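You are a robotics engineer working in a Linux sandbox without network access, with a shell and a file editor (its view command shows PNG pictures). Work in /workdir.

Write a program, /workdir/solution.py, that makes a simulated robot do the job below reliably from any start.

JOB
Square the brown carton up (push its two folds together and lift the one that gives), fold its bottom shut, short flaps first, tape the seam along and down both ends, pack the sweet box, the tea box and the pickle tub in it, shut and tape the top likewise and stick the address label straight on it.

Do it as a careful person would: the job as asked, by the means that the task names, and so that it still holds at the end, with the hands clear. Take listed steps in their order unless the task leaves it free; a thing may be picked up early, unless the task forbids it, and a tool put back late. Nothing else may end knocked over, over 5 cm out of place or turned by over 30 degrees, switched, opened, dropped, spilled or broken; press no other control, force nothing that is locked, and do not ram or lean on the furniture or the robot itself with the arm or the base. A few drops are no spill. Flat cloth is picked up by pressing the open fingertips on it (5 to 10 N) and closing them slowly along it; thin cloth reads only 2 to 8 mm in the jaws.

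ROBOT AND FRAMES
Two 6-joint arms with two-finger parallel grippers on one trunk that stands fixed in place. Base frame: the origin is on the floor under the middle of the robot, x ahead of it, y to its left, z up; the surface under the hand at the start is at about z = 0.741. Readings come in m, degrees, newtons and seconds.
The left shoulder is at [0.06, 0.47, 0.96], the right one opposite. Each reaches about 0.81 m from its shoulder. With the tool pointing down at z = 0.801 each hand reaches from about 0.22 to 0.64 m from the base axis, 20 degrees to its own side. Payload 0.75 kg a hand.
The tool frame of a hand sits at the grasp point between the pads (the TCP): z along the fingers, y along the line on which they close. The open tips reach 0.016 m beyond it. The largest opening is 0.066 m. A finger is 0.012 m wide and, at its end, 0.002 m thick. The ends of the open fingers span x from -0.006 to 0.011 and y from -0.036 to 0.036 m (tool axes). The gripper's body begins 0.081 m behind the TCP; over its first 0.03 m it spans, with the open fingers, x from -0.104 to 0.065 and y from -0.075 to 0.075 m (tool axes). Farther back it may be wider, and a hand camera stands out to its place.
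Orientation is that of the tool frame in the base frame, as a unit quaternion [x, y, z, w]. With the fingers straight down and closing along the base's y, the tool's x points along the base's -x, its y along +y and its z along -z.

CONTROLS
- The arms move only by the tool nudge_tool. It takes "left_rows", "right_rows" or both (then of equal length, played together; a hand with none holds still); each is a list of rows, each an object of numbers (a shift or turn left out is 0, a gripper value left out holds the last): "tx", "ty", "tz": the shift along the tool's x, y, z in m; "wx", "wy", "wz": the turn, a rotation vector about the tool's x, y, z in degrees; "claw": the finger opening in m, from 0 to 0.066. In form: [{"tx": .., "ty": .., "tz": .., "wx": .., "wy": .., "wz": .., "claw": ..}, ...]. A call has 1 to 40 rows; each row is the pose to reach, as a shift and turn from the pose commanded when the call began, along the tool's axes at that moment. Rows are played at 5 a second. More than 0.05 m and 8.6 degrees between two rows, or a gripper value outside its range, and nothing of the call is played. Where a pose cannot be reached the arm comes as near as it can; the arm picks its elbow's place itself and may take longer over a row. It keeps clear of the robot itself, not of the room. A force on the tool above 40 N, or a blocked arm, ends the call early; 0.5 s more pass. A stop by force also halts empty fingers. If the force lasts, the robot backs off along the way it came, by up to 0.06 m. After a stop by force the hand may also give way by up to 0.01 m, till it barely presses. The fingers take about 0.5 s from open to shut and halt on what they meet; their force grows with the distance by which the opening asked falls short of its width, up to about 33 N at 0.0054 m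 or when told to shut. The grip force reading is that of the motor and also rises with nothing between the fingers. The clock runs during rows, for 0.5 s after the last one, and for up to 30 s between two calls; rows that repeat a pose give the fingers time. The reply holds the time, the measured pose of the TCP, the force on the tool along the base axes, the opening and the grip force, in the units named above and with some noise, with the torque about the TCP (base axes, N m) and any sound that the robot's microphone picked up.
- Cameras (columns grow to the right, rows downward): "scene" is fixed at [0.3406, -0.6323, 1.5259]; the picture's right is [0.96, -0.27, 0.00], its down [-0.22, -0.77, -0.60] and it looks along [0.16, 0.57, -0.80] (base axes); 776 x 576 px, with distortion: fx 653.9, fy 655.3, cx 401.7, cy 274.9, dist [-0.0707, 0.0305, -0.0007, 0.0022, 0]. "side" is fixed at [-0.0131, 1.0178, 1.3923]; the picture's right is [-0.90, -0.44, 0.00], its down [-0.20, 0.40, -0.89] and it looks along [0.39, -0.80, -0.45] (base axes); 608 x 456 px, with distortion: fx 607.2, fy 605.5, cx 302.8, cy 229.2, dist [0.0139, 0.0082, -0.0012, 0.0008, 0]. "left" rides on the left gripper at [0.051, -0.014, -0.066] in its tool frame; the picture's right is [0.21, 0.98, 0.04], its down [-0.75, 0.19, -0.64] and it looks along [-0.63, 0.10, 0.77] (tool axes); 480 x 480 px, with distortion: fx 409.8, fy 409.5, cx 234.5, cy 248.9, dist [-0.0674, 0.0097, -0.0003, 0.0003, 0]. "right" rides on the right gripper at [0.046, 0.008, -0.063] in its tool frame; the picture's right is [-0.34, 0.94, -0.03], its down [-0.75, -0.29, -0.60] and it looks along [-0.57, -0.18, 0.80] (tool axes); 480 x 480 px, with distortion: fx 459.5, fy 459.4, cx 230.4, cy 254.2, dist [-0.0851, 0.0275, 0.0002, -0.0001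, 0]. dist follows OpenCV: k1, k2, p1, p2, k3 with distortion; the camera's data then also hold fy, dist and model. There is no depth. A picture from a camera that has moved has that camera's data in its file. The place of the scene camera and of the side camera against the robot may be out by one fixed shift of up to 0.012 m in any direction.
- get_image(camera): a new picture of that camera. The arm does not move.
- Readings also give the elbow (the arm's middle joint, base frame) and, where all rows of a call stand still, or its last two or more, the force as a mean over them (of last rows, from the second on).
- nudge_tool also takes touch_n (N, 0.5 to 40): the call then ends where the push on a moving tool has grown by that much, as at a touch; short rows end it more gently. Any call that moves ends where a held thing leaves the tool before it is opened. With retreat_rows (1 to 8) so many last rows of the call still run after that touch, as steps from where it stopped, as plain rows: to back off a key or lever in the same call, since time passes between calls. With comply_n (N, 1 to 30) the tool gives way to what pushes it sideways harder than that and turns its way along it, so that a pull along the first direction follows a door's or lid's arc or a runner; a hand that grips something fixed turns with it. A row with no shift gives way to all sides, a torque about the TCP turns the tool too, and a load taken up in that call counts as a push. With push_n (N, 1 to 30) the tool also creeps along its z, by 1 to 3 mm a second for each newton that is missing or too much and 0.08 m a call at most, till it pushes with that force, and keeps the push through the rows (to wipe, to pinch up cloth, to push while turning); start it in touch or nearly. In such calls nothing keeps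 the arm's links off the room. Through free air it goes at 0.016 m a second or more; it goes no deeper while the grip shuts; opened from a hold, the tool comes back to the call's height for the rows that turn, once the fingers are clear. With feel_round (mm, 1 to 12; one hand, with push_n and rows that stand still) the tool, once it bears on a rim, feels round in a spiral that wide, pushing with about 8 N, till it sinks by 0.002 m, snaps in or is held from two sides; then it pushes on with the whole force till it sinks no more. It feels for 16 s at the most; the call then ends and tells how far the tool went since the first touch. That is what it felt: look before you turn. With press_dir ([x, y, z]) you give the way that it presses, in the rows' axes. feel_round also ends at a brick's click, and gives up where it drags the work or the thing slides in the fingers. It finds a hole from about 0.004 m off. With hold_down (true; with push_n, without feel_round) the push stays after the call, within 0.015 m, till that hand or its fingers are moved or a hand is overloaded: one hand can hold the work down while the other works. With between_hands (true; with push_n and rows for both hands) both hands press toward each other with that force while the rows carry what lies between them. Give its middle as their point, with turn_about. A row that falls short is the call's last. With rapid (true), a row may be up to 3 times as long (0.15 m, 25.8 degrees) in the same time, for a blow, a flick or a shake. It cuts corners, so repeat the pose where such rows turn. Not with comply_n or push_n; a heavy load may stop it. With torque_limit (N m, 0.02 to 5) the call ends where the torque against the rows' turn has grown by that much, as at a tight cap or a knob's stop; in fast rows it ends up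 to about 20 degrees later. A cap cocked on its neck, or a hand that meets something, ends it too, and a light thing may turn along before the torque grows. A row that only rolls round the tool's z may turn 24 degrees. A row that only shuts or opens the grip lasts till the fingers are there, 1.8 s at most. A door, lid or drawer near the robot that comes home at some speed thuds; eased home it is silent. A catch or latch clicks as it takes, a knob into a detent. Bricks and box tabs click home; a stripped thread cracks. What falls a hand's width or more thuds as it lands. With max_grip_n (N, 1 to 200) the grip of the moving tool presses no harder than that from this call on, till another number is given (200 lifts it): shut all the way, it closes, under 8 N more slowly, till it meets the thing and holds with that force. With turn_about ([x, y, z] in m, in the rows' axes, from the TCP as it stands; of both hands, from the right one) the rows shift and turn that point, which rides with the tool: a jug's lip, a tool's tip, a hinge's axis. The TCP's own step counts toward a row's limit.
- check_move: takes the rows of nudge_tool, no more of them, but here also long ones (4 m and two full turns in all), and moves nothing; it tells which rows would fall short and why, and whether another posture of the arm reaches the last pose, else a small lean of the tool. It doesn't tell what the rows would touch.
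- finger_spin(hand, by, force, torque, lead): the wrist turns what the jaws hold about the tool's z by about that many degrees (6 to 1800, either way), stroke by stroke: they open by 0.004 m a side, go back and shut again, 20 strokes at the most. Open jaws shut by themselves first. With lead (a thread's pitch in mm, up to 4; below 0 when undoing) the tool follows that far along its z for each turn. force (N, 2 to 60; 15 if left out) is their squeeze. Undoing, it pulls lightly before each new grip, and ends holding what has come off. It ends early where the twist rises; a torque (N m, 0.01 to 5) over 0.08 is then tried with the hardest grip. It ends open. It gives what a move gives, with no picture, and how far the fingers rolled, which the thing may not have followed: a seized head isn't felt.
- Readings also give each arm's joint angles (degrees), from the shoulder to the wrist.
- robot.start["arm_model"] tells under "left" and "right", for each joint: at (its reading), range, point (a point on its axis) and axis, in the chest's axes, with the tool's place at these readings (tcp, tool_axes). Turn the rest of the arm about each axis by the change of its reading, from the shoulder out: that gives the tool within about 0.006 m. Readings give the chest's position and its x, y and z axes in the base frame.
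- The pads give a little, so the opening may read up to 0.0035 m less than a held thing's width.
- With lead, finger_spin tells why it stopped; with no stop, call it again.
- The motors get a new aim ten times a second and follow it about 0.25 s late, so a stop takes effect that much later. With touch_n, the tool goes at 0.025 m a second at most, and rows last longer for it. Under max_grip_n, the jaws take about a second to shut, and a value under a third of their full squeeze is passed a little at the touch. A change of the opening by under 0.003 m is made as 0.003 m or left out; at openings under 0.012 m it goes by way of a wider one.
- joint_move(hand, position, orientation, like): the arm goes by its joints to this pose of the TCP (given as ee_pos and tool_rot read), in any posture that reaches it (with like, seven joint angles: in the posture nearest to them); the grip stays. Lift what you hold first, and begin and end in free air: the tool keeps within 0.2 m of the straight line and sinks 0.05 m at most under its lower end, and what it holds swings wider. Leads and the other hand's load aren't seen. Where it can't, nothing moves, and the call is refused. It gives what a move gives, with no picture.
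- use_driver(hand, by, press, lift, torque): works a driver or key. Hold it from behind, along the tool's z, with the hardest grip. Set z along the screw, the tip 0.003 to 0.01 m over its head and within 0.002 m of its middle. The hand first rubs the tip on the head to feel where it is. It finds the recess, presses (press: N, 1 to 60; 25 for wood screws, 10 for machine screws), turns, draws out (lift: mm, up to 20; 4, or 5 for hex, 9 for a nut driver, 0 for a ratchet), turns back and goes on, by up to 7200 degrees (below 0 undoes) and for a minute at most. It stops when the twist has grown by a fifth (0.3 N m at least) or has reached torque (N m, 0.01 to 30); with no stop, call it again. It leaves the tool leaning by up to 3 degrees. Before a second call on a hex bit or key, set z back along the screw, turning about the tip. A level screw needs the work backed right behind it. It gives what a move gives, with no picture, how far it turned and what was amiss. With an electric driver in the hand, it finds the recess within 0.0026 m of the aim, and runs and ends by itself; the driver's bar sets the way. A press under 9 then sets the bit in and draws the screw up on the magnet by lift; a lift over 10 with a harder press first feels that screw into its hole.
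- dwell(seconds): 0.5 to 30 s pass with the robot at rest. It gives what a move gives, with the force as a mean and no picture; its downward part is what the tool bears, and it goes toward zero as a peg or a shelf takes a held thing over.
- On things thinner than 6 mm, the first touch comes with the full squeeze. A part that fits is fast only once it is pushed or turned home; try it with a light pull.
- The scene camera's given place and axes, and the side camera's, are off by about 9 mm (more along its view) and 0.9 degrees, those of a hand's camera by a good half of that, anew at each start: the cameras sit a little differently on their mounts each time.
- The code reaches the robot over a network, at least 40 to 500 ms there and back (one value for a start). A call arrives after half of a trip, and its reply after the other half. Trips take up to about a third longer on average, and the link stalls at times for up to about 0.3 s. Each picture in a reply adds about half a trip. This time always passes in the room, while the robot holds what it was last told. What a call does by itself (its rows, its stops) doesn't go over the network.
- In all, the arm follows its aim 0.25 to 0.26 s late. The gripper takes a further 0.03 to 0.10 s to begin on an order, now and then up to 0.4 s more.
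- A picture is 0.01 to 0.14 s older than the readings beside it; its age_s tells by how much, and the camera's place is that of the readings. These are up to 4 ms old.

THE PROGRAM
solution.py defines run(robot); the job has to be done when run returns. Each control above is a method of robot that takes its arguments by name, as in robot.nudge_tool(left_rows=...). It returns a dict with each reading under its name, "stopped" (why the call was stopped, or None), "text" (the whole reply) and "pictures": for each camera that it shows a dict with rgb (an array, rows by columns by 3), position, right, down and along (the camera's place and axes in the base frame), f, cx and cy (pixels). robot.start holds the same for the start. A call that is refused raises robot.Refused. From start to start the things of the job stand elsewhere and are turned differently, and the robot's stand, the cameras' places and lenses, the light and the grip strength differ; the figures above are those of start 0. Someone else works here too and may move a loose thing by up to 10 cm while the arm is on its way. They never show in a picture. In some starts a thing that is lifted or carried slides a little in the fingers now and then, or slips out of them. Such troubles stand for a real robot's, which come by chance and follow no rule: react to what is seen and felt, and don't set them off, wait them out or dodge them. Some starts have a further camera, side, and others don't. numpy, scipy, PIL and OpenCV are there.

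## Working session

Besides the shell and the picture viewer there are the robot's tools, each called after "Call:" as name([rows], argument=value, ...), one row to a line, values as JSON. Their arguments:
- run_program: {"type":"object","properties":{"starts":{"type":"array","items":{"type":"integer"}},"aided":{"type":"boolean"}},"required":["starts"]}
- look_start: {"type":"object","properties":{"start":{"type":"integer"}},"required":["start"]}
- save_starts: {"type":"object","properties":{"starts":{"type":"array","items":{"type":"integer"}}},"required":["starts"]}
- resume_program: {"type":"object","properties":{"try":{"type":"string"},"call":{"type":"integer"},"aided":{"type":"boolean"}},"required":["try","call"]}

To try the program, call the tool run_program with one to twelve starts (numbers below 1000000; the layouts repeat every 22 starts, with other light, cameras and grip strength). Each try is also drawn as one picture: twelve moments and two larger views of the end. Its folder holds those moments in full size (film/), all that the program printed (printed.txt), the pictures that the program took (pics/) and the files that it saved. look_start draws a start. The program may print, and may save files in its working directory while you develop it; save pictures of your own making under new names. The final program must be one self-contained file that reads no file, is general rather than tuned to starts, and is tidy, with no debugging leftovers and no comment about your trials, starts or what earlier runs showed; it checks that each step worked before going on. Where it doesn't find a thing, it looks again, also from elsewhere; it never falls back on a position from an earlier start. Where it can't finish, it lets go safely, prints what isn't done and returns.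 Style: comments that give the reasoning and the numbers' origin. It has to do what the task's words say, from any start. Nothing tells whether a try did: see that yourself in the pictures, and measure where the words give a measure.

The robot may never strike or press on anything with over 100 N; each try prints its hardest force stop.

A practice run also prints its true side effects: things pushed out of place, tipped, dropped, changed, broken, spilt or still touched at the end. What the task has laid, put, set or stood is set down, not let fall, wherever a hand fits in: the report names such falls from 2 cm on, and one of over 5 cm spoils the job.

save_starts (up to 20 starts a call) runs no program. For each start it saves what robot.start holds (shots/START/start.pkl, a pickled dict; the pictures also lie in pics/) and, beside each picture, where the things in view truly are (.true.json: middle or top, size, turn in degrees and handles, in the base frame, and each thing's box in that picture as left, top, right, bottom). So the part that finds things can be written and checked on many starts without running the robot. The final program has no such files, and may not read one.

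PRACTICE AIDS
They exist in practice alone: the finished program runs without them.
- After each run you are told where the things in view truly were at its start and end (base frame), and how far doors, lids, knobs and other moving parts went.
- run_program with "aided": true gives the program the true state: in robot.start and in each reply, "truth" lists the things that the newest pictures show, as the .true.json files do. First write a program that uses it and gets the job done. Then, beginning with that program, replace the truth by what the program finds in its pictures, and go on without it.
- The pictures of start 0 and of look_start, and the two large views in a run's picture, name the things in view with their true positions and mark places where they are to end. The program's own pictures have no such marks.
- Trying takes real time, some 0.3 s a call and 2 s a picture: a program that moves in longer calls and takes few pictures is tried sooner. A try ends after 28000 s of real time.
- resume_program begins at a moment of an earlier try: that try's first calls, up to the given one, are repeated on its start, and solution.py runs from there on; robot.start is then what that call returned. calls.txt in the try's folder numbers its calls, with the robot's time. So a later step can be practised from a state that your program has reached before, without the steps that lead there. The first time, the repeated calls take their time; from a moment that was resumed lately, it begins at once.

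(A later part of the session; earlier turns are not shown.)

```bash
cd /workdir && ls && wc src/*.py
```

```text
__pycache__
an
crop.py
dev.py
dryall.sh
ed.py
exp
last.sh
lg.sh
mk.sh
mock.py
mont.py
near.py
old
pics
py
res.py
resume.pkl
runs
shots
sm.sh
solution.py
src
start0
tr.py
v
   300   1549  10791 src/a_geom.py
   333   2075  16775 src/b_arm.py
   122    442   6893 src/bot1.py
   165    974   6733 src/c_things.py
    16     64    912 src/cal0.py
   299   2151  16488 src/d_sight.py
   129    545   7870 src/dbg.py
   300   2206  17474 src/e_find.py
   379   2972  20148 src/f_moves.py
   103    678   5922 src/g_plan.py
   558   3286  30660 src/h_job.py
    43    138   2213 src/kin.py
  2747  17080 142879 total
```

```bash
cd /workdir && cat src/h_job.py
```

```text
# ======================================================================== the job

class Job:
    def __init__(self, robot):
        self.body = Body(robot)
        self.bench = Bench(self.body)
        self.plan = Plan(self.bench)
        self.left, self.right = self.body.arms
        self.gun_shift = Pose()         # how far the robot has moved the tape gun from where it lay
        self.gun_way = None             # the way by which the gun was taken from its place
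        self.tacked = False             # whether tape holds the upper flaps down

    def steps(self):
        """What is to be done, in order."""
        sweets, tea, tub = self.bench.goods
        return [('finding the things', self.bench.survey), ('planning where to work', self.prepare), ('making room', self.clear),
                ('opening the carton', self.open_carton), ('squaring it up', self.square), ('setting it in place', self.set_in_place),
                ('shutting the bottom', self.shut), ('taping the bottom', self.tape),
                ('turning the carton over', self.turn_over), ('spreading its top flaps', self.splay),
                ('packing the sweet box', lambda: self.pack(sweets, 1)), ('packing the tea box', lambda: self.pack(tea, -1)),
                ('packing the pickle tub', lambda: self.pack(tub, 0)), ('setting it in place', self.set_in_place),
                ('shutting the top', self.shut), ('taping the top', self.tape), ('sticking the label on', self.stick_label),
                ('tidying up', self.tidy_up)]

    def prepare(self):
        self.persist(self.bench.gun, self.right, self.ready_gun)
        self.plan.make()

    def approach(self, thing, move):
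        """Begin the move that `move()` gives for the thing's place. It may have been moved meanwhile, so look from there."""
        for _ in range(4):
            before, arm = thing.pose, getattr(self, move().hand)
            way, *rest = self.body.begin(move())
            if not self.bench.confirm(thing, self.bench.sight.picture(arm)):
                self.bench.seek(thing, arm)
            elif norm(thing.pose.p - before.p) < .012:
                return [thing.pose @ before.inv() @ pose for pose in way], *rest
        raise Failed(f'the {thing.name} cannot be made out from close by')

    def grasp(self, arm, thing, hold, width, **options):
        """Go the last of the way to the hold and shut the jaws, which should then stand that wide."""
        body = self.body
        body.settle(arm)
        if not body.move(arm, hold, step=.012) or norm(arm.pose.p - hold.p) > .009:
            raise Missed(f'the fingers came down on the {thing.name}')
        body.settle(arm)
        if abs(body.grip(arm, 0., **options) - width) > .2 * width:
            raise Missed(f'the jaws missed the {thing.name}')
        arm.carry(thing)

    def withdraw(self, arm):
        """Let go, and draw the hand back and up as far as the arm can."""
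        arm.carry(False)
        arm.idle = True
        with suppress(Failed):
            self.body.move(arm, arm.pose, rest=3, claw=min(arm.width + .025, OPEN), max_grip_n=200)
            self.body.move(arm, arm.aim.back(.03), step=.012)
            self.body.move(arm, lifted(arm.aim, .05))

    def regain(self, thing, arm, trouble):
        """The hand has missed the thing or lost it. It backs off and looks for it."""
        print(f'{trouble}; trying again')
        self.withdraw(arm)
        self.bench.seek(thing, arm)

    def persist(self, thing, arm, action):
        for _ in range(3):
            try:
                return action()
            except Missed as trouble:
                self.regain(thing, arm, trouble)
        return action()

    # -------------------------------------------------------------------- the goods

    def take(self, good, arm, dip):
        body = self.body
        (above, over, hold), = self.approach(good, lambda: taking(good, good.pose, arm.hand, dip, LEANS))
        body.move(arm, over)
        self.grasp(arm, good, hold, good.size[1], max_grip_n=GENTLE)
        good.size[:2] *= (arm.width + .001) / good.size[1]
        arm.carry(good, good.boxes(good_hold(good, dip).inv()))
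        del body.things[good.name]
        body.move(arm, [over, above])

    def set_down(self, arm, low):
        """Lower what the hand holds till it bears at the hand's pose `low`, and let go."""
        body = self.body
        body.move(arm, lifted(low, .012), step=.014)
        body.settle(arm)
        if not body.move(arm, lifted(low, -.002), step=.005) or arm.width < .015:
            raise Failed(f'the {arm.holding.name} was not set down properly')
        arm.carry(False)
        body.grip(arm, min(arm.width + .02, OPEN), max_grip_n=200)

    def put_aside(self, good, arm, suits):
        """Move the good to a free spot that suits; False if this arm cannot."""
        bench, body = self.bench, self.body
        others = body.solids(without=['table', good.name])
        room = np.minimum(np.minimum(self.plan.keep_out.distance(bench.places + .03 * UP), others.distance(bench.places)), .085)
        places = bench.places[np.argsort(.05 * np.linalg.norm(bench.places - good.pose.p, axis=1) - room)]
        spots = [placed(p, azimuth(p - shoulder('left')) + turn) for p in places for turn in (0, 35, -35, 70)]
        spots = [spot for spot in spots if others.distance(skin_of(good.boxes(spot))).min() > .028
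                 and (bench.table.inv() @ skin_of(good.boxes(spot)))[:, 0].min() > .01]
        for dip in filter(lambda dip: self.body.can(taking(good, good.pose, arm.hand, dip, LEANS)), TAKING_DIPS):
            for spot in filter(lambda spot: suits(good, spot) and self.body.can(taking(good, spot, arm.hand, dip)), spots):
                try:
                    self.take(good, arm, dip)
                    (above, over, low), = body.begin(taking(good, spot, arm.hand, dip))
                    body.move(arm, over)
                    self.set_down(arm, low)
                    bench.enter(good, spot)
                    body.move(arm, [over, above])
                    arm.idle = True
                except Missed as trouble:
                    self.regain(good, arm, trouble)
                return True
        return False

    def clear(self):
        """Put the goods where they are out of the way and the left hand can take them for packing."""
        def ready(good, pose):
            return self.plan.keep_out.distance(skin_of(good.boxes(pose))).min() > (.012 if pose is good.pose else .02) and all(
                self.body.can(taking(good, pose, 'left', dip), CARD) for dip in (78, 66))

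        def in_reach(good, pose):
            return self.body.can(taking(good, pose, 'left', TAKING_DIPS[1]))

        for _ in range(10):
            waiting = [good for good in self.bench.goods if not ready(good, good.pose)]
            if not (any(self.put_aside(good, self.left, ready) for good in waiting)
                    or any(self.put_aside(good, self.right, in_reach) for good in waiting if not in_reach(good, good.pose))):
                return

    def pack(self, good, place):
        self.persist(good, self.left, lambda: self.put_in(good, place))

    def put_in(self, good, place):
        body, arm = self.body, self.left
        dip = body.choose(packing(self.bench.carton.lid, good, place))[2]
        self.take(good, arm, dip)
        (high, over, low), _ = body.begin(packing(self.bench.carton.lid, good, place, [dip]))
        body.move(arm, over, step=.018)
        self.set_down(arm, low)
        body.move(arm, [low.back(.025), over, high], step=.015)

    # -------------------------------------------------------------------- squaring up

    def drag(self):
        body, bench, flat = self.body, self.bench, self.bench.carton
        ways = {arm: body.begin(dragging(flat, self.plan.flat, arm.hand))[0] for arm in body.arms}
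        body.move_both({arm: [way[1], arm.pressing(way[1], -10 * UP)] for arm, way in ways.items()}, step=.012)
        body.move_both({arm: [arm.pressing(b, 3 * unit(b.p - a.p + 1e-6) - 10 * UP) for a, b in zip(way[1:-2], way[2:-1])]
                        for arm, way in ways.items()}, step=.012)
        body.move_both({arm: way[-2:] for arm, way in ways.items()})
        bench.enter_carton(flat.at(sliding(flat, self.plan.flat)[-1]))
        bench.watch([self.right], .03)

    def squeeze(self, higher):
        """Push the folds together and lift the right one.

        It gives only if the push passes between the two layers; 4 mm above or below, it clamps them
        shut. So the right hand first feels for the table, and takes its height from there.
        """
        body, left, right, flat = self.body, self.left, self.right, self.bench.carton
        along = flat.pose.R[:, 0]
        (_, before, *arc), tip = body.begin(popping(flat))
        (_, stop), = body.begin(stopping(flat))
        ground = lifted(before, self.bench.height - min((before @ corner)[2] for corner in (FRONT_TIP, REAR_TIP)))
        body.move_both({left: [lifted(stop, .008)], right: [lifted(ground, .008)]})
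        body.settle(left, right)
        body.move_both({left: [left.pressing(stop, -10 * UP)], right: [right.pressing(ground, -8 * UP)]}, step=.008)
        higher += np.clip(right.pose.p[2] - ground.p[2], -.004, .005)
        body.move(right, lifted(before, higher))
        body.creep(right, lifted(arc[0], higher).shifted(-.01 * along), 4)
        pushes = [push * unit(flat.edge(0) - pose @ tip) for pose, (_, push) in zip(arc, GIVING)]
        body.move_both({right: [right.pressing(lifted(pose, higher), push, tip) for pose, push in zip(arc, pushes)],
                        left: [left.pressing(stop, -.6 * level(push) - 10 * UP) for push in pushes]}, step=.007)
        body.move_both({right: [right.pose, right.pose.shifted(.05 * along - .02 * UP)], left: [left.pose] * 2}, step=.01)
        body.move_both({right: [right.aim.shifted(.02 * along + .06 * UP)], left: [left.aim.shifted(.06 * UP - .015 * along)]})
        left.idle = right.idle = True

    def open_carton(self):
        bench = self.bench
        for higher in (0, .002, -.002, .004, 0):
            for _ in range(2):
                if not lies_at(bench.carton, self.plan.flat):
                    self.drag()
            self.squeeze(higher)
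            if bench.watch(self.body.arms, .03, corners=(2, 40)).corner > 9:
                return
            bench.carton.corner = FLAT.corner
        raise Failed('the carton does not give')

    def square(self):
        """Stand the tube up, bend it past square since the creases spring back, and fold in a short flap that keeps it square."""
        body, bench, left, right, spot = self.body, self.bench, self.left, self.right, self.plan.bend
        way, hold = body.begin(raising(bench.carton, spot))
        body.move(right, way[1])
        if body.grip(right, 0.) < .0015:
            raise Failed('the jaws missed the flap')
        body.move(right, way[2:7], rest=3)
        body.move(right, way[7], step=.008)
        bench.enter_carton(bent(spot, 33))
        _, manner = body.begin(bending(spot))
        for corners, gap in ((np.linspace(33, OVERBENT, 12), 0), (np.linspace(150, 75, 6), .025)):
            tubes = [bent(spot, corner) for corner in corners]
            body.move_both({left: [pushing_wall(tube, *manner, gap) for tube in tubes],
                            right: [tube.flap(BACK, BOTTOM) @ hold for tube in tubes]}, step=.015)
        body.move(left, left.aim.back(.04))
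        body.move(right, lifted(bent(spot, 90).flap(BACK, BOTTOM) @ hold, -.006))
        tube = Carton(Pose(), 74.)
        bench.enter_carton(tube.at(lifted(bent(spot, 90).wall(BACK), -.006) @ tube.wall(BACK).inv()))
        bench.watch([left], corners=(58, 90))
        if not any(self.crease() for _ in range(3)):
            raise Failed('the first short flap does not stay in')
        body.grip(right, .03)
        body.move(right, lifted(right.aim.back(.03), .012))
        bench.watch(body.arms, corners=(80, 96), flaps={(LEFT, BOTTOM): (40, 25)})

    def crease(self):
        body, bench, left, right, tube = self.body, self.bench, self.left, self.right, self.bench.carton
        square, hold = tube.at(tube.wall(BACK) @ Carton(Pose(), 90.).wall(BACK).inv(), 90.), right.aim
        lid = placed(square.lid.p, azimuth(square.pose.R[:, 0]))
        way, = body.begin(creasing(lid))
        body.settle(left)
        self.fold(left, way[1:], [.8 * folding_force(lid, -EX, f, .058) for f in FOLD], hold, 0)
        body.move_both({left: [way[-1].shifted(lid.R @ [-.07, 0, .07])], right: [hold]})
        bench.enter_carton(square)
        return bench.watch([left], corners=(80, 96), flaps={(LEFT, BOTTOM): (40, 25, 0)}).flaps[LEFT, BOTTOM] > 14

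    def set_in_place(self):
        body, bench, carton = self.body, self.bench, self.bench.carton
        if carton.upper == BOTTOM:
            goal, arm, walls, lift = standing(self.plan.bottom, carton.corner), self.right, (FRONT, BACK), .014
        else:
            goal, arm, walls, lift = standing(self.plan.top, upper=TOP), self.left, (LEFT,), 0
        way, = body.begin(carrying(carton, goal, arm.hand, walls, lift))
        body.move(arm, way[1], step=.015)
        if body.grip(arm, 0.) < .0015:
            raise Failed('the jaws missed the flap')
        body.move(arm, way[2:5], step=.015, turn=6)
        body.grip(arm, .03)
        body.move(arm, way[5])
        bench.enter_carton(carton.at(goal.pose))

    # -------------------------------------------------------------------- shutting

    def note_flaps(self, *angles):
        """Note the angles of the upper flaps: near and far short, far and near long. Gives their keys."""
        carton = self.bench.carton
        keys = [carton.facing(carton.lid.R @ side) for side in (-EX, EX, EY, -EY)]
        carton.flaps.update(zip(keys, angles))
        self.bench.enter_carton(carton)
        return keys

    def watch_flaps(self, arms, *angles):
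        """Look at the standing carton. Gives its lid and the angles of its upper flaps.

        Each angle is given as a number where it is known, and else as a list of those that are likely.
        """
        keys = self.note_flaps(*(np.ravel(angle)[0] for angle in angles))
        unsure = {key: angle for key, angle in zip(keys, angles) if np.ndim(angle)}
        carton = self.bench.watch(arms, corners=(80, 96) if unsure and self.bench.carton.upper == BOTTOM else (90, 90), flaps=unsure)
        return carton.lid, [carton.flaps[key] for key in keys]

    def fold(self, arm, way, forces, hold, down, tip=TIP):
        """One hand folds a flap while the other, at `hold`, presses the carton down and takes up the sideways push."""
        other = self.body.other(arm)
        if not self.body.move_both({arm: [arm.pressing(pose, force, tip) for pose, force in zip(way, forces)],
                                    other: [other.pressing(hold, -down * UP - .75 * level(force)) for force in forces]}, step=.008):
< truncated lines 274-286 >
...watch_flaps(body.arms, [0, 15, 30, 45], [0], long, long)

        far, near = body.begin(far_short(lid))[0], body.begin(near_short(lid))[0]
        stop = far[1].shifted(lid.R @ [.002, 0, -.036])
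        body.move(right, [far[1].shifted(.012 * lid.R[:, 0]), stop.shifted(.006 * lid.R[:, 0])], step=.015)
        body.settle(left, right)
        self.fold(left, near[1:], [folding_force(lid, -EX, f, .052, rests[0]) * (f > rests[0]) for f in FOLD], stop, 0)
        body.move_both({left: [left.pressing(near[-1], -14 * UP)] * 2, right: [p.shifted(.006 * lid.R[:, 0]) for p in (stop, far[1])]}, step=.012)
        self.fold(right, far[1:-1], [folding_force(lid, EX, f, .065) for f in FOLD[:-1]], near[-1], 14, outer_tip(stop.R, lid.R[:, 0]))
        body.move(right, [right.pressing(lifted(far[-1], .003), -5 * UP), right.pressing(far[-1], -8 * UP)], step=.005)
        # A centimetre deep: any higher and the long flap jams on the short ones, much deeper and it meets the hand.
        self.sink(right, far[-1].p[2] - .008)
        body.move_both({left: [lifted(near[-1], .015), near[-1].shifted(lid.R @ [-.09, 0, .03])],
                        right: [right.pressing(right.aim, -5 * UP)] * 2})
        self.sink(right, far[-1].p[2] - .01)
        lid, rests = self.watch_flaps([left], down, down, long, long)

        way, = body.begin(wringing(lid, rests[2]), .015)
        body.move(left, way[1], step=.015)
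        body.settle(left)
        body.grip(left, 0.)
        body.move(left, way[2:-1], step=.01)
        body.grip(left, .024)
        body.move(left, way[-1])
        self.note_flaps(down, down, WRUNG)

        way, = body.begin(far_long(lid), .015)
        hold = way[-1]
        self.fold(left, way[1:], [folding_force(lid, EY, f, out, WRUNG) for f, out in long_fold(WRUNG)], right.aim, 1)
        body.move(left, left.pressing(hold, -14 * UP))
        body.move(right, [right.pose, right.pose.back(.12)])
        lid, rests = self.watch_flaps([right], down, down, down, long)

        way, = body.begin(near_long(lid, rests[3]))
        self.fold(right, way[1:], [folding_force(lid, -EY, f, out, rests[3]) for f, out in long_fold(rests[3])], hold, 14)
        body.move(right, right.pressing(way[-1], -14 * UP))

        # The left hand, tilted so that its free finger clears the near flap's edge, opens across the seam and holds both flaps.
        toward = np.sign(hold.R[:, 1] @ lid.R[:, 1])
        stages = [(0, 5), (0, 10)] + [(w, 10) for w in np.linspace(.012, .048, 6)] + [(.048, 10), (.048, 5), (.048, 0), (.048, 0)]
        rows = []
        for k, (opening, tilt) in enumerate(stages):
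            tip = FRONT_TIP + EY * toward * opening / 2
            pose = with_tip(hold @ FRONT_TIP, rot(lid.R[:, 0], -tilt) @ hold.R, tip)
            rows.append(left.pressing(pose, -14 * UP, tip) if k < 9 else left.pressing(pose, -22 * UP, FRONT_TIP))
        body.play({left: rows}, {left: [opening for opening, _ in stages]})
        body.move(right, [right.pose, right.pose.back(.08)])
        lid, _ = self.watch_flaps([right], down, down, down, down)
        tips = np.array([lid.inv() @ left.pose @ (FRONT_TIP + EY * side * left.width / 2) for side in (-1, 1)])
        if tips[:, 1].min() > -.004 or tips[:, 1].max() < .004 or np.abs(tips[:, 2]).max() > .012:
            raise Failed('the left hand does not hold both long flaps down')

    # -------------------------------------------------------------------- taping

    def shift_gun(self, change):
        """Slide the gun to a pose that is given in its own axes."""
        body, gun, right = self.body, self.bench.gun, self.right
        self.bench.seek(gun, right)
        way, = body.begin(shifting_gun(gun.pose, gun.pose @ change))
        self.grasp(right, gun, way[1], HANDLE)
        body.move(right, way[2:-1], step=.008, turn=4)
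        right.carry(False)
        body.grip(right, .048)
        self.bench.enter(gun, gun.pose @ change)
        self.gun_shift = self.gun_shift @ change
        body.move(right, way[-1])
        self.bench.seek(gun, right)

    def ready_gun(self):
        """Where the wrist cannot turn to the handle's heading, or the trunk is in the way, the gun is first turned a little."""
        gun, others = self.bench.gun, self.body.solids(without=['table', 'tape gun'])
        changes = sorted(itertools.product((0, .02, -.02, .04), (0, .02, -.02, .04, -.04), range(-50, 51, 5)), key=lambda c: norm(c * np.array([600, 600, 1])))

        def handy(pose, play):
            return all(self.body.can(taking_gun(pose @ placed((0, 0, 0), turn))) for turn in np.arange(-play, play + 1, 2))

        def suits(change):
            points = skin_of(gun.boxes(gun.pose @ change))
            return others.distance(points).min() > .01 and handy(gun.pose @ change, 6)

        for _ in range(3):
            if handy(gun.pose, 2):
                return
            for change in filter(suits, (placed((x, y, 0), turn) for x, y, turn in changes)):
                if self.body.can(shifting_gun(gun.pose, gun.pose @ change)):
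                    self.shift_gun(change)
                    break

    def take_gun(self):
        body, gun, right = self.body, self.bench.gun, self.right
        self.ready_gun()
        way, = self.approach(gun, lambda: taking_gun(gun.pose))
        body.move(right, way[1], step=.018)
        self.grasp(right, gun, way[2], HANDLE)
        right.carry(gun, gun.boxes(GUN_HOLD.inv()), (4., GUN_HOLD.inv() @ [.02, 0, .029]))
        del body.things[gun.name]
        self.gun_way = self.gun_way or way
        body.move(right, way[3], step=.015)

    def put_gun_back(self):
        body, right, way = self.body, self.right, self.gun_way
        body.begin(Move('right', right.width, [(0, [way[3], way[2]])], touches=['table'], least=-.01))
        self.set_down(right, way[2])
        self.bench.enter(self.bench.gun, way[2] @ GUN_HOLD.inv())
        body.move(right, way[1::-1])
        self.gun_way, right.idle = None, True

    def tidy_up(self):
        if norm(self.gun_shift.p) > .025 or self.gun_shift.angle_to(Pose()) > 21:
            self.persist(self.bench.gun, self.right, lambda: self.shift_gun(self.gun_shift.inv()))
        for arm in self.body.arms:
            self.body.park(arm)

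    def roll(self, *stations, step=.007):
        """Each station is the roller's x and z over the seam, the gun's slope, and the push along x and z. Gives where the roller is."""
        right, lid, roller = self.right, self.bench.carton.lid, GUN_HOLD.inv() @ ROLLER
        if not self.body.move(right, [right.pressing(rolling(lid, x, z, slope), lid.R @ [fx, 0, fz], roller)
                                      for x, z, slope, fx, fz in stations], step=step, turn=4):
            raise Failed('the tape gun was stopped')
        at = lid.inv() @ right.pose @ roller
        if norm(at[::2] - stations[-1][:2]) > .03 + .0015 * norm(stations[-1][3:]):
            raise Failed('the tape gun has caught on something')
        return at

    def begin_strip(self, far):
        """Up the far wall and along a third of the seam.

        The tape takes hold under about 10 N. Unrolling it takes about 4 N and, on bare card, is heard as a rip.
        """
        body, roll = self.body, self.roll
        roll((WALL + .012, -TAIL - .004, far, 0, 0))
        body.settle(self.right)
        # The roller rises as it comes in: rolled back over its own start, the tape would snap.
        roll((WALL, -TAIL, far, -11, 1), step=.005)
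        body.heard = ''
        roll((WALL, -.03, far, -11, 2), (WALL, -.008, far, -11, 3), step=.01)
        if not (self.tacked or body.heard.endswith('rip')):
            raise Failed('the tape does not take hold')
        # The roller has to be clear of the edge before it goes on, or it would push the carton along.
        over = ROOF + .007
        over += max(ROOF + .003 - roll((WALL, .002, far, -5, 4), (WALL - .002, over, 90, -2, 4))[2], 0)
        body.heard = ''
        roll((WALL - .002, over, 90, -2, 4), (END - .008, over, 85, -4, 2), (END - .016, ROOF, 85, -4, -7), (.04, ROOF, 85, -4, -8))
        roll((.04, ROOF, 85, 0, -10))
        if not (self.tacked or body.heard.endswith('rip')):
            raise Failed('the tape does not run along the seam')

    def end_strip(self, near):
        """On along the seam and down the near wall; there the gun is tilted so that its blade cuts."""
        body, roll = self.body, self.roll
        roll((.03, ROOF, 85, -4, -8), (-.07, ROOF, 60, -4, -8), (.008 - END, ROOF, 38, -4, -8))
        # Again the roller has to be clear of the edge, but only just: drawn far out, the tape tears.
        over, flat = WALL + .002, near - 5
        over += np.clip(roll((-WALL, ROOF, 30, -4, -1), (-over, .006, flat, -3, -1))[0] + WALL + .003, -.004, .02)
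        deep = roll((-over, .006, flat, -3, -1), (-over, -.003, flat, 0, -4), (-WALL, -.006, flat, 10, -3), (-WALL, -.016, flat, 10, -1), step=.005)[0] + WALL
        # The push turns the gun in the jaws. Then the roller seems to be in the wall, and it is lower than it seems.
        low = np.clip(deep, .003, .014) - TAIL
        roll((-WALL, low, near, 10, -1), step=.008)
        body.heard = ''
        for higher, slope in ((0, 46), (0, 54), (.002, 60), (.009, 54), (.011, 64), (.016, 70)):
            roll((-WALL, low + higher, slope, 10, -1))
            if body.heard.endswith('snap'):
                roll((-WALL - .03, low + higher, slope, 0, 0), (-WALL - .045, -.02, 50, 0, 0), step=.012)
                return
        raise Failed('the tape is not cut')

    def lift_off(self, arm):
        self.body.move(arm, [arm.pose, arm.pose.back(.07)], step=.015)
        arm.idle = True

    def steady(self):
        (_, hold), = self.body.begin(steadying(self.bench.carton.lid), .015)
        self.body.move(self.left, [hold, self.left.pressing(hold, -18 * UP)], step=.01)

    def lay_strip(self):
        """Fetch the gun, run it over the seam and put it back. Each strip starts from a fresh grip, as the gun creeps in the jaws."""
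        body, left, right, lid = self.body, self.left, self.right, self.bench.carton.lid
        self.take_gun()
        if left.idle:
            self.steady()
        try:
            _, far, near = body.begin(taping(lid, self.bench.gun), .02, alone=True)
            self.begin_strip(far)
            if not self.tacked:
                # That much tape holds the flaps. The left hand makes way and holds the carton from the side.
                self.tacked = True
                self.lift_off(left)
                self.steady()
            self.end_strip(near)
        except Failed as trouble:
            if not right.holding:
                raise
            print(trouble)
            outward = lid.R[:, 0] * np.sign((lid.inv() @ right.pose @ GUN_HOLD.inv() @ ROLLER)[0])
            with suppress(OutOfReach):
                body.move(right, [right.pose, right.pose.shifted(.025 * outward + .01 * UP)], step=.01)
                body.move(right, lifted(right.aim, .04), step=.01)
        if self.tacked:
            self.lift_off(left)
            body.park(left)
        self.put_gun_back()

    def tape(self):
        """If the strip is not seen to be whole, another one is laid over it."""
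        bench, self.tacked = self.bench, False
        for _ in range(4):
            self.persist(bench.gun, self.right, self.lay_strip)
            bench.watch([arm for arm in self.body.arms if arm.idle])
            if self.tacked and bench.taped():
                return
        raise Failed('the tape does not cover the seam and both ends')

    # -------------------------------------------------------------------- turning over

    def turn_over(self):
        body, bench = self.body, self.bench
        goal = standing(self.plan.fill, upper=TOP)
        plans = {arm: body.begin(turning(bench.carton, goal, arm.hand)) for arm in body.arms}
        body.move_both({arm: [way[1].shifted(-.006 * inward[0])] for arm, (way, inward) in plans.items()})
        body.settle(*body.arms)
        squeezing = {arm: [arm.pressing(pose, 10 * n) for pose, n in zip(way[1:], inward)] for arm, (way, inward) in plans.items()}
        body.move_both({arm: way[:1] for arm, way in squeezing.items()}, step=.004)
        body.move_both({arm: way[1:-1] for arm, way in squeezing.items()}, step=.012)
        body.move_both({arm: way[-1:] for arm, way in squeezing.items()}, step=.005)
        body.move_both({arm: [arm.pose, way[-1]] for arm, (way, _) in plans.items()}, step=.008)
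        bench.enter_carton(goal)
        bench.watch(body.arms)

    def splay(self):
        """Bend both long flaps outward, each against the other, so that the gripper fits in."""
        body, lid = self.body, self.bench.carton.lid
        for _ in range(3):
            ways = {arm: body.begin(splaying(lid, arm.hand))[0] for arm in body.arms}
            body.move_both({arm: way[1:2] for arm, way in ways.items()})
            body.move_both({arm: [arm.pressing(pose, folding_force(lid, EY * SIDE[arm.hand], min(f, 0), .058)) for pose, f in zip(way[1:], SPLAY)]
                            for arm, way in ways.items()}, step=.008)
            body.move_both({arm: [arm.pose, lifted(arm.pose, .09)] for arm in body.arms}, step=.012)
            lid, rests = self.watch_flaps(body.arms, 0, 0, [-45, 0], [-45, 0])
            if max(rests[2:]) < -25:
                return
        raise Failed('the long flaps do not stay spread')

    # -------------------------------------------------------------------- the label

    def press_label(self, x):
        (_, press), = self.body.begin(pressing_lid(self.bench.carton.lid, 'right', x, LABEL_SIDE, .03, (75, 68, 60, 52, 44)), .015)
        self.body.move(self.right, [press, self.right.pressing(press, -10 * UP)], step=.008, rest=2)

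    def stick_label(self):
        body, bench, left, right, label = self.body, self.bench, self.left, self.right, self.bench.label
        lid = bench.carton.lid
        bench.seek(label, left)
        way, swerve, roll = body.begin(taking_label(label, lid, body.can), .02)
        body.settle(left)
        body.move(left, way[1], step=.008)
        body.settle(left)
        body.grip(left, 0.)
        body.move(left, way[2], step=.006)
        left.carry(label, [Box(way[1].inv() @ label.pose, (-.057, .057), (-.038, .038), label.size[2] + np.array([-.03, .005]))])
        body.move(left, lifted(way[2], .04), step=.012)
        way, = body.begin(laying_label(lid, swerve, roll), .015)
        body.settle(left)
        body.move(left, way[1:], step=.006)
        left.carry(False)
        self.press_label(.03)
        body.move(left, lifted(way[-1], .006), claw=.012, rest=3)
        body.move(left, way[-1].shifted(lid.R @ [-.035, 0, .007]), step=.005)
        body.move(left, way[-1].shifted(lid.R @ [-.1, 0, .05]))
        body.park(left)
        for x in (0, -.033):
            body.move(right, [right.pose, lifted(right.pose, .03)])
            self.press_label(x)
        self.lift_off(right)
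```

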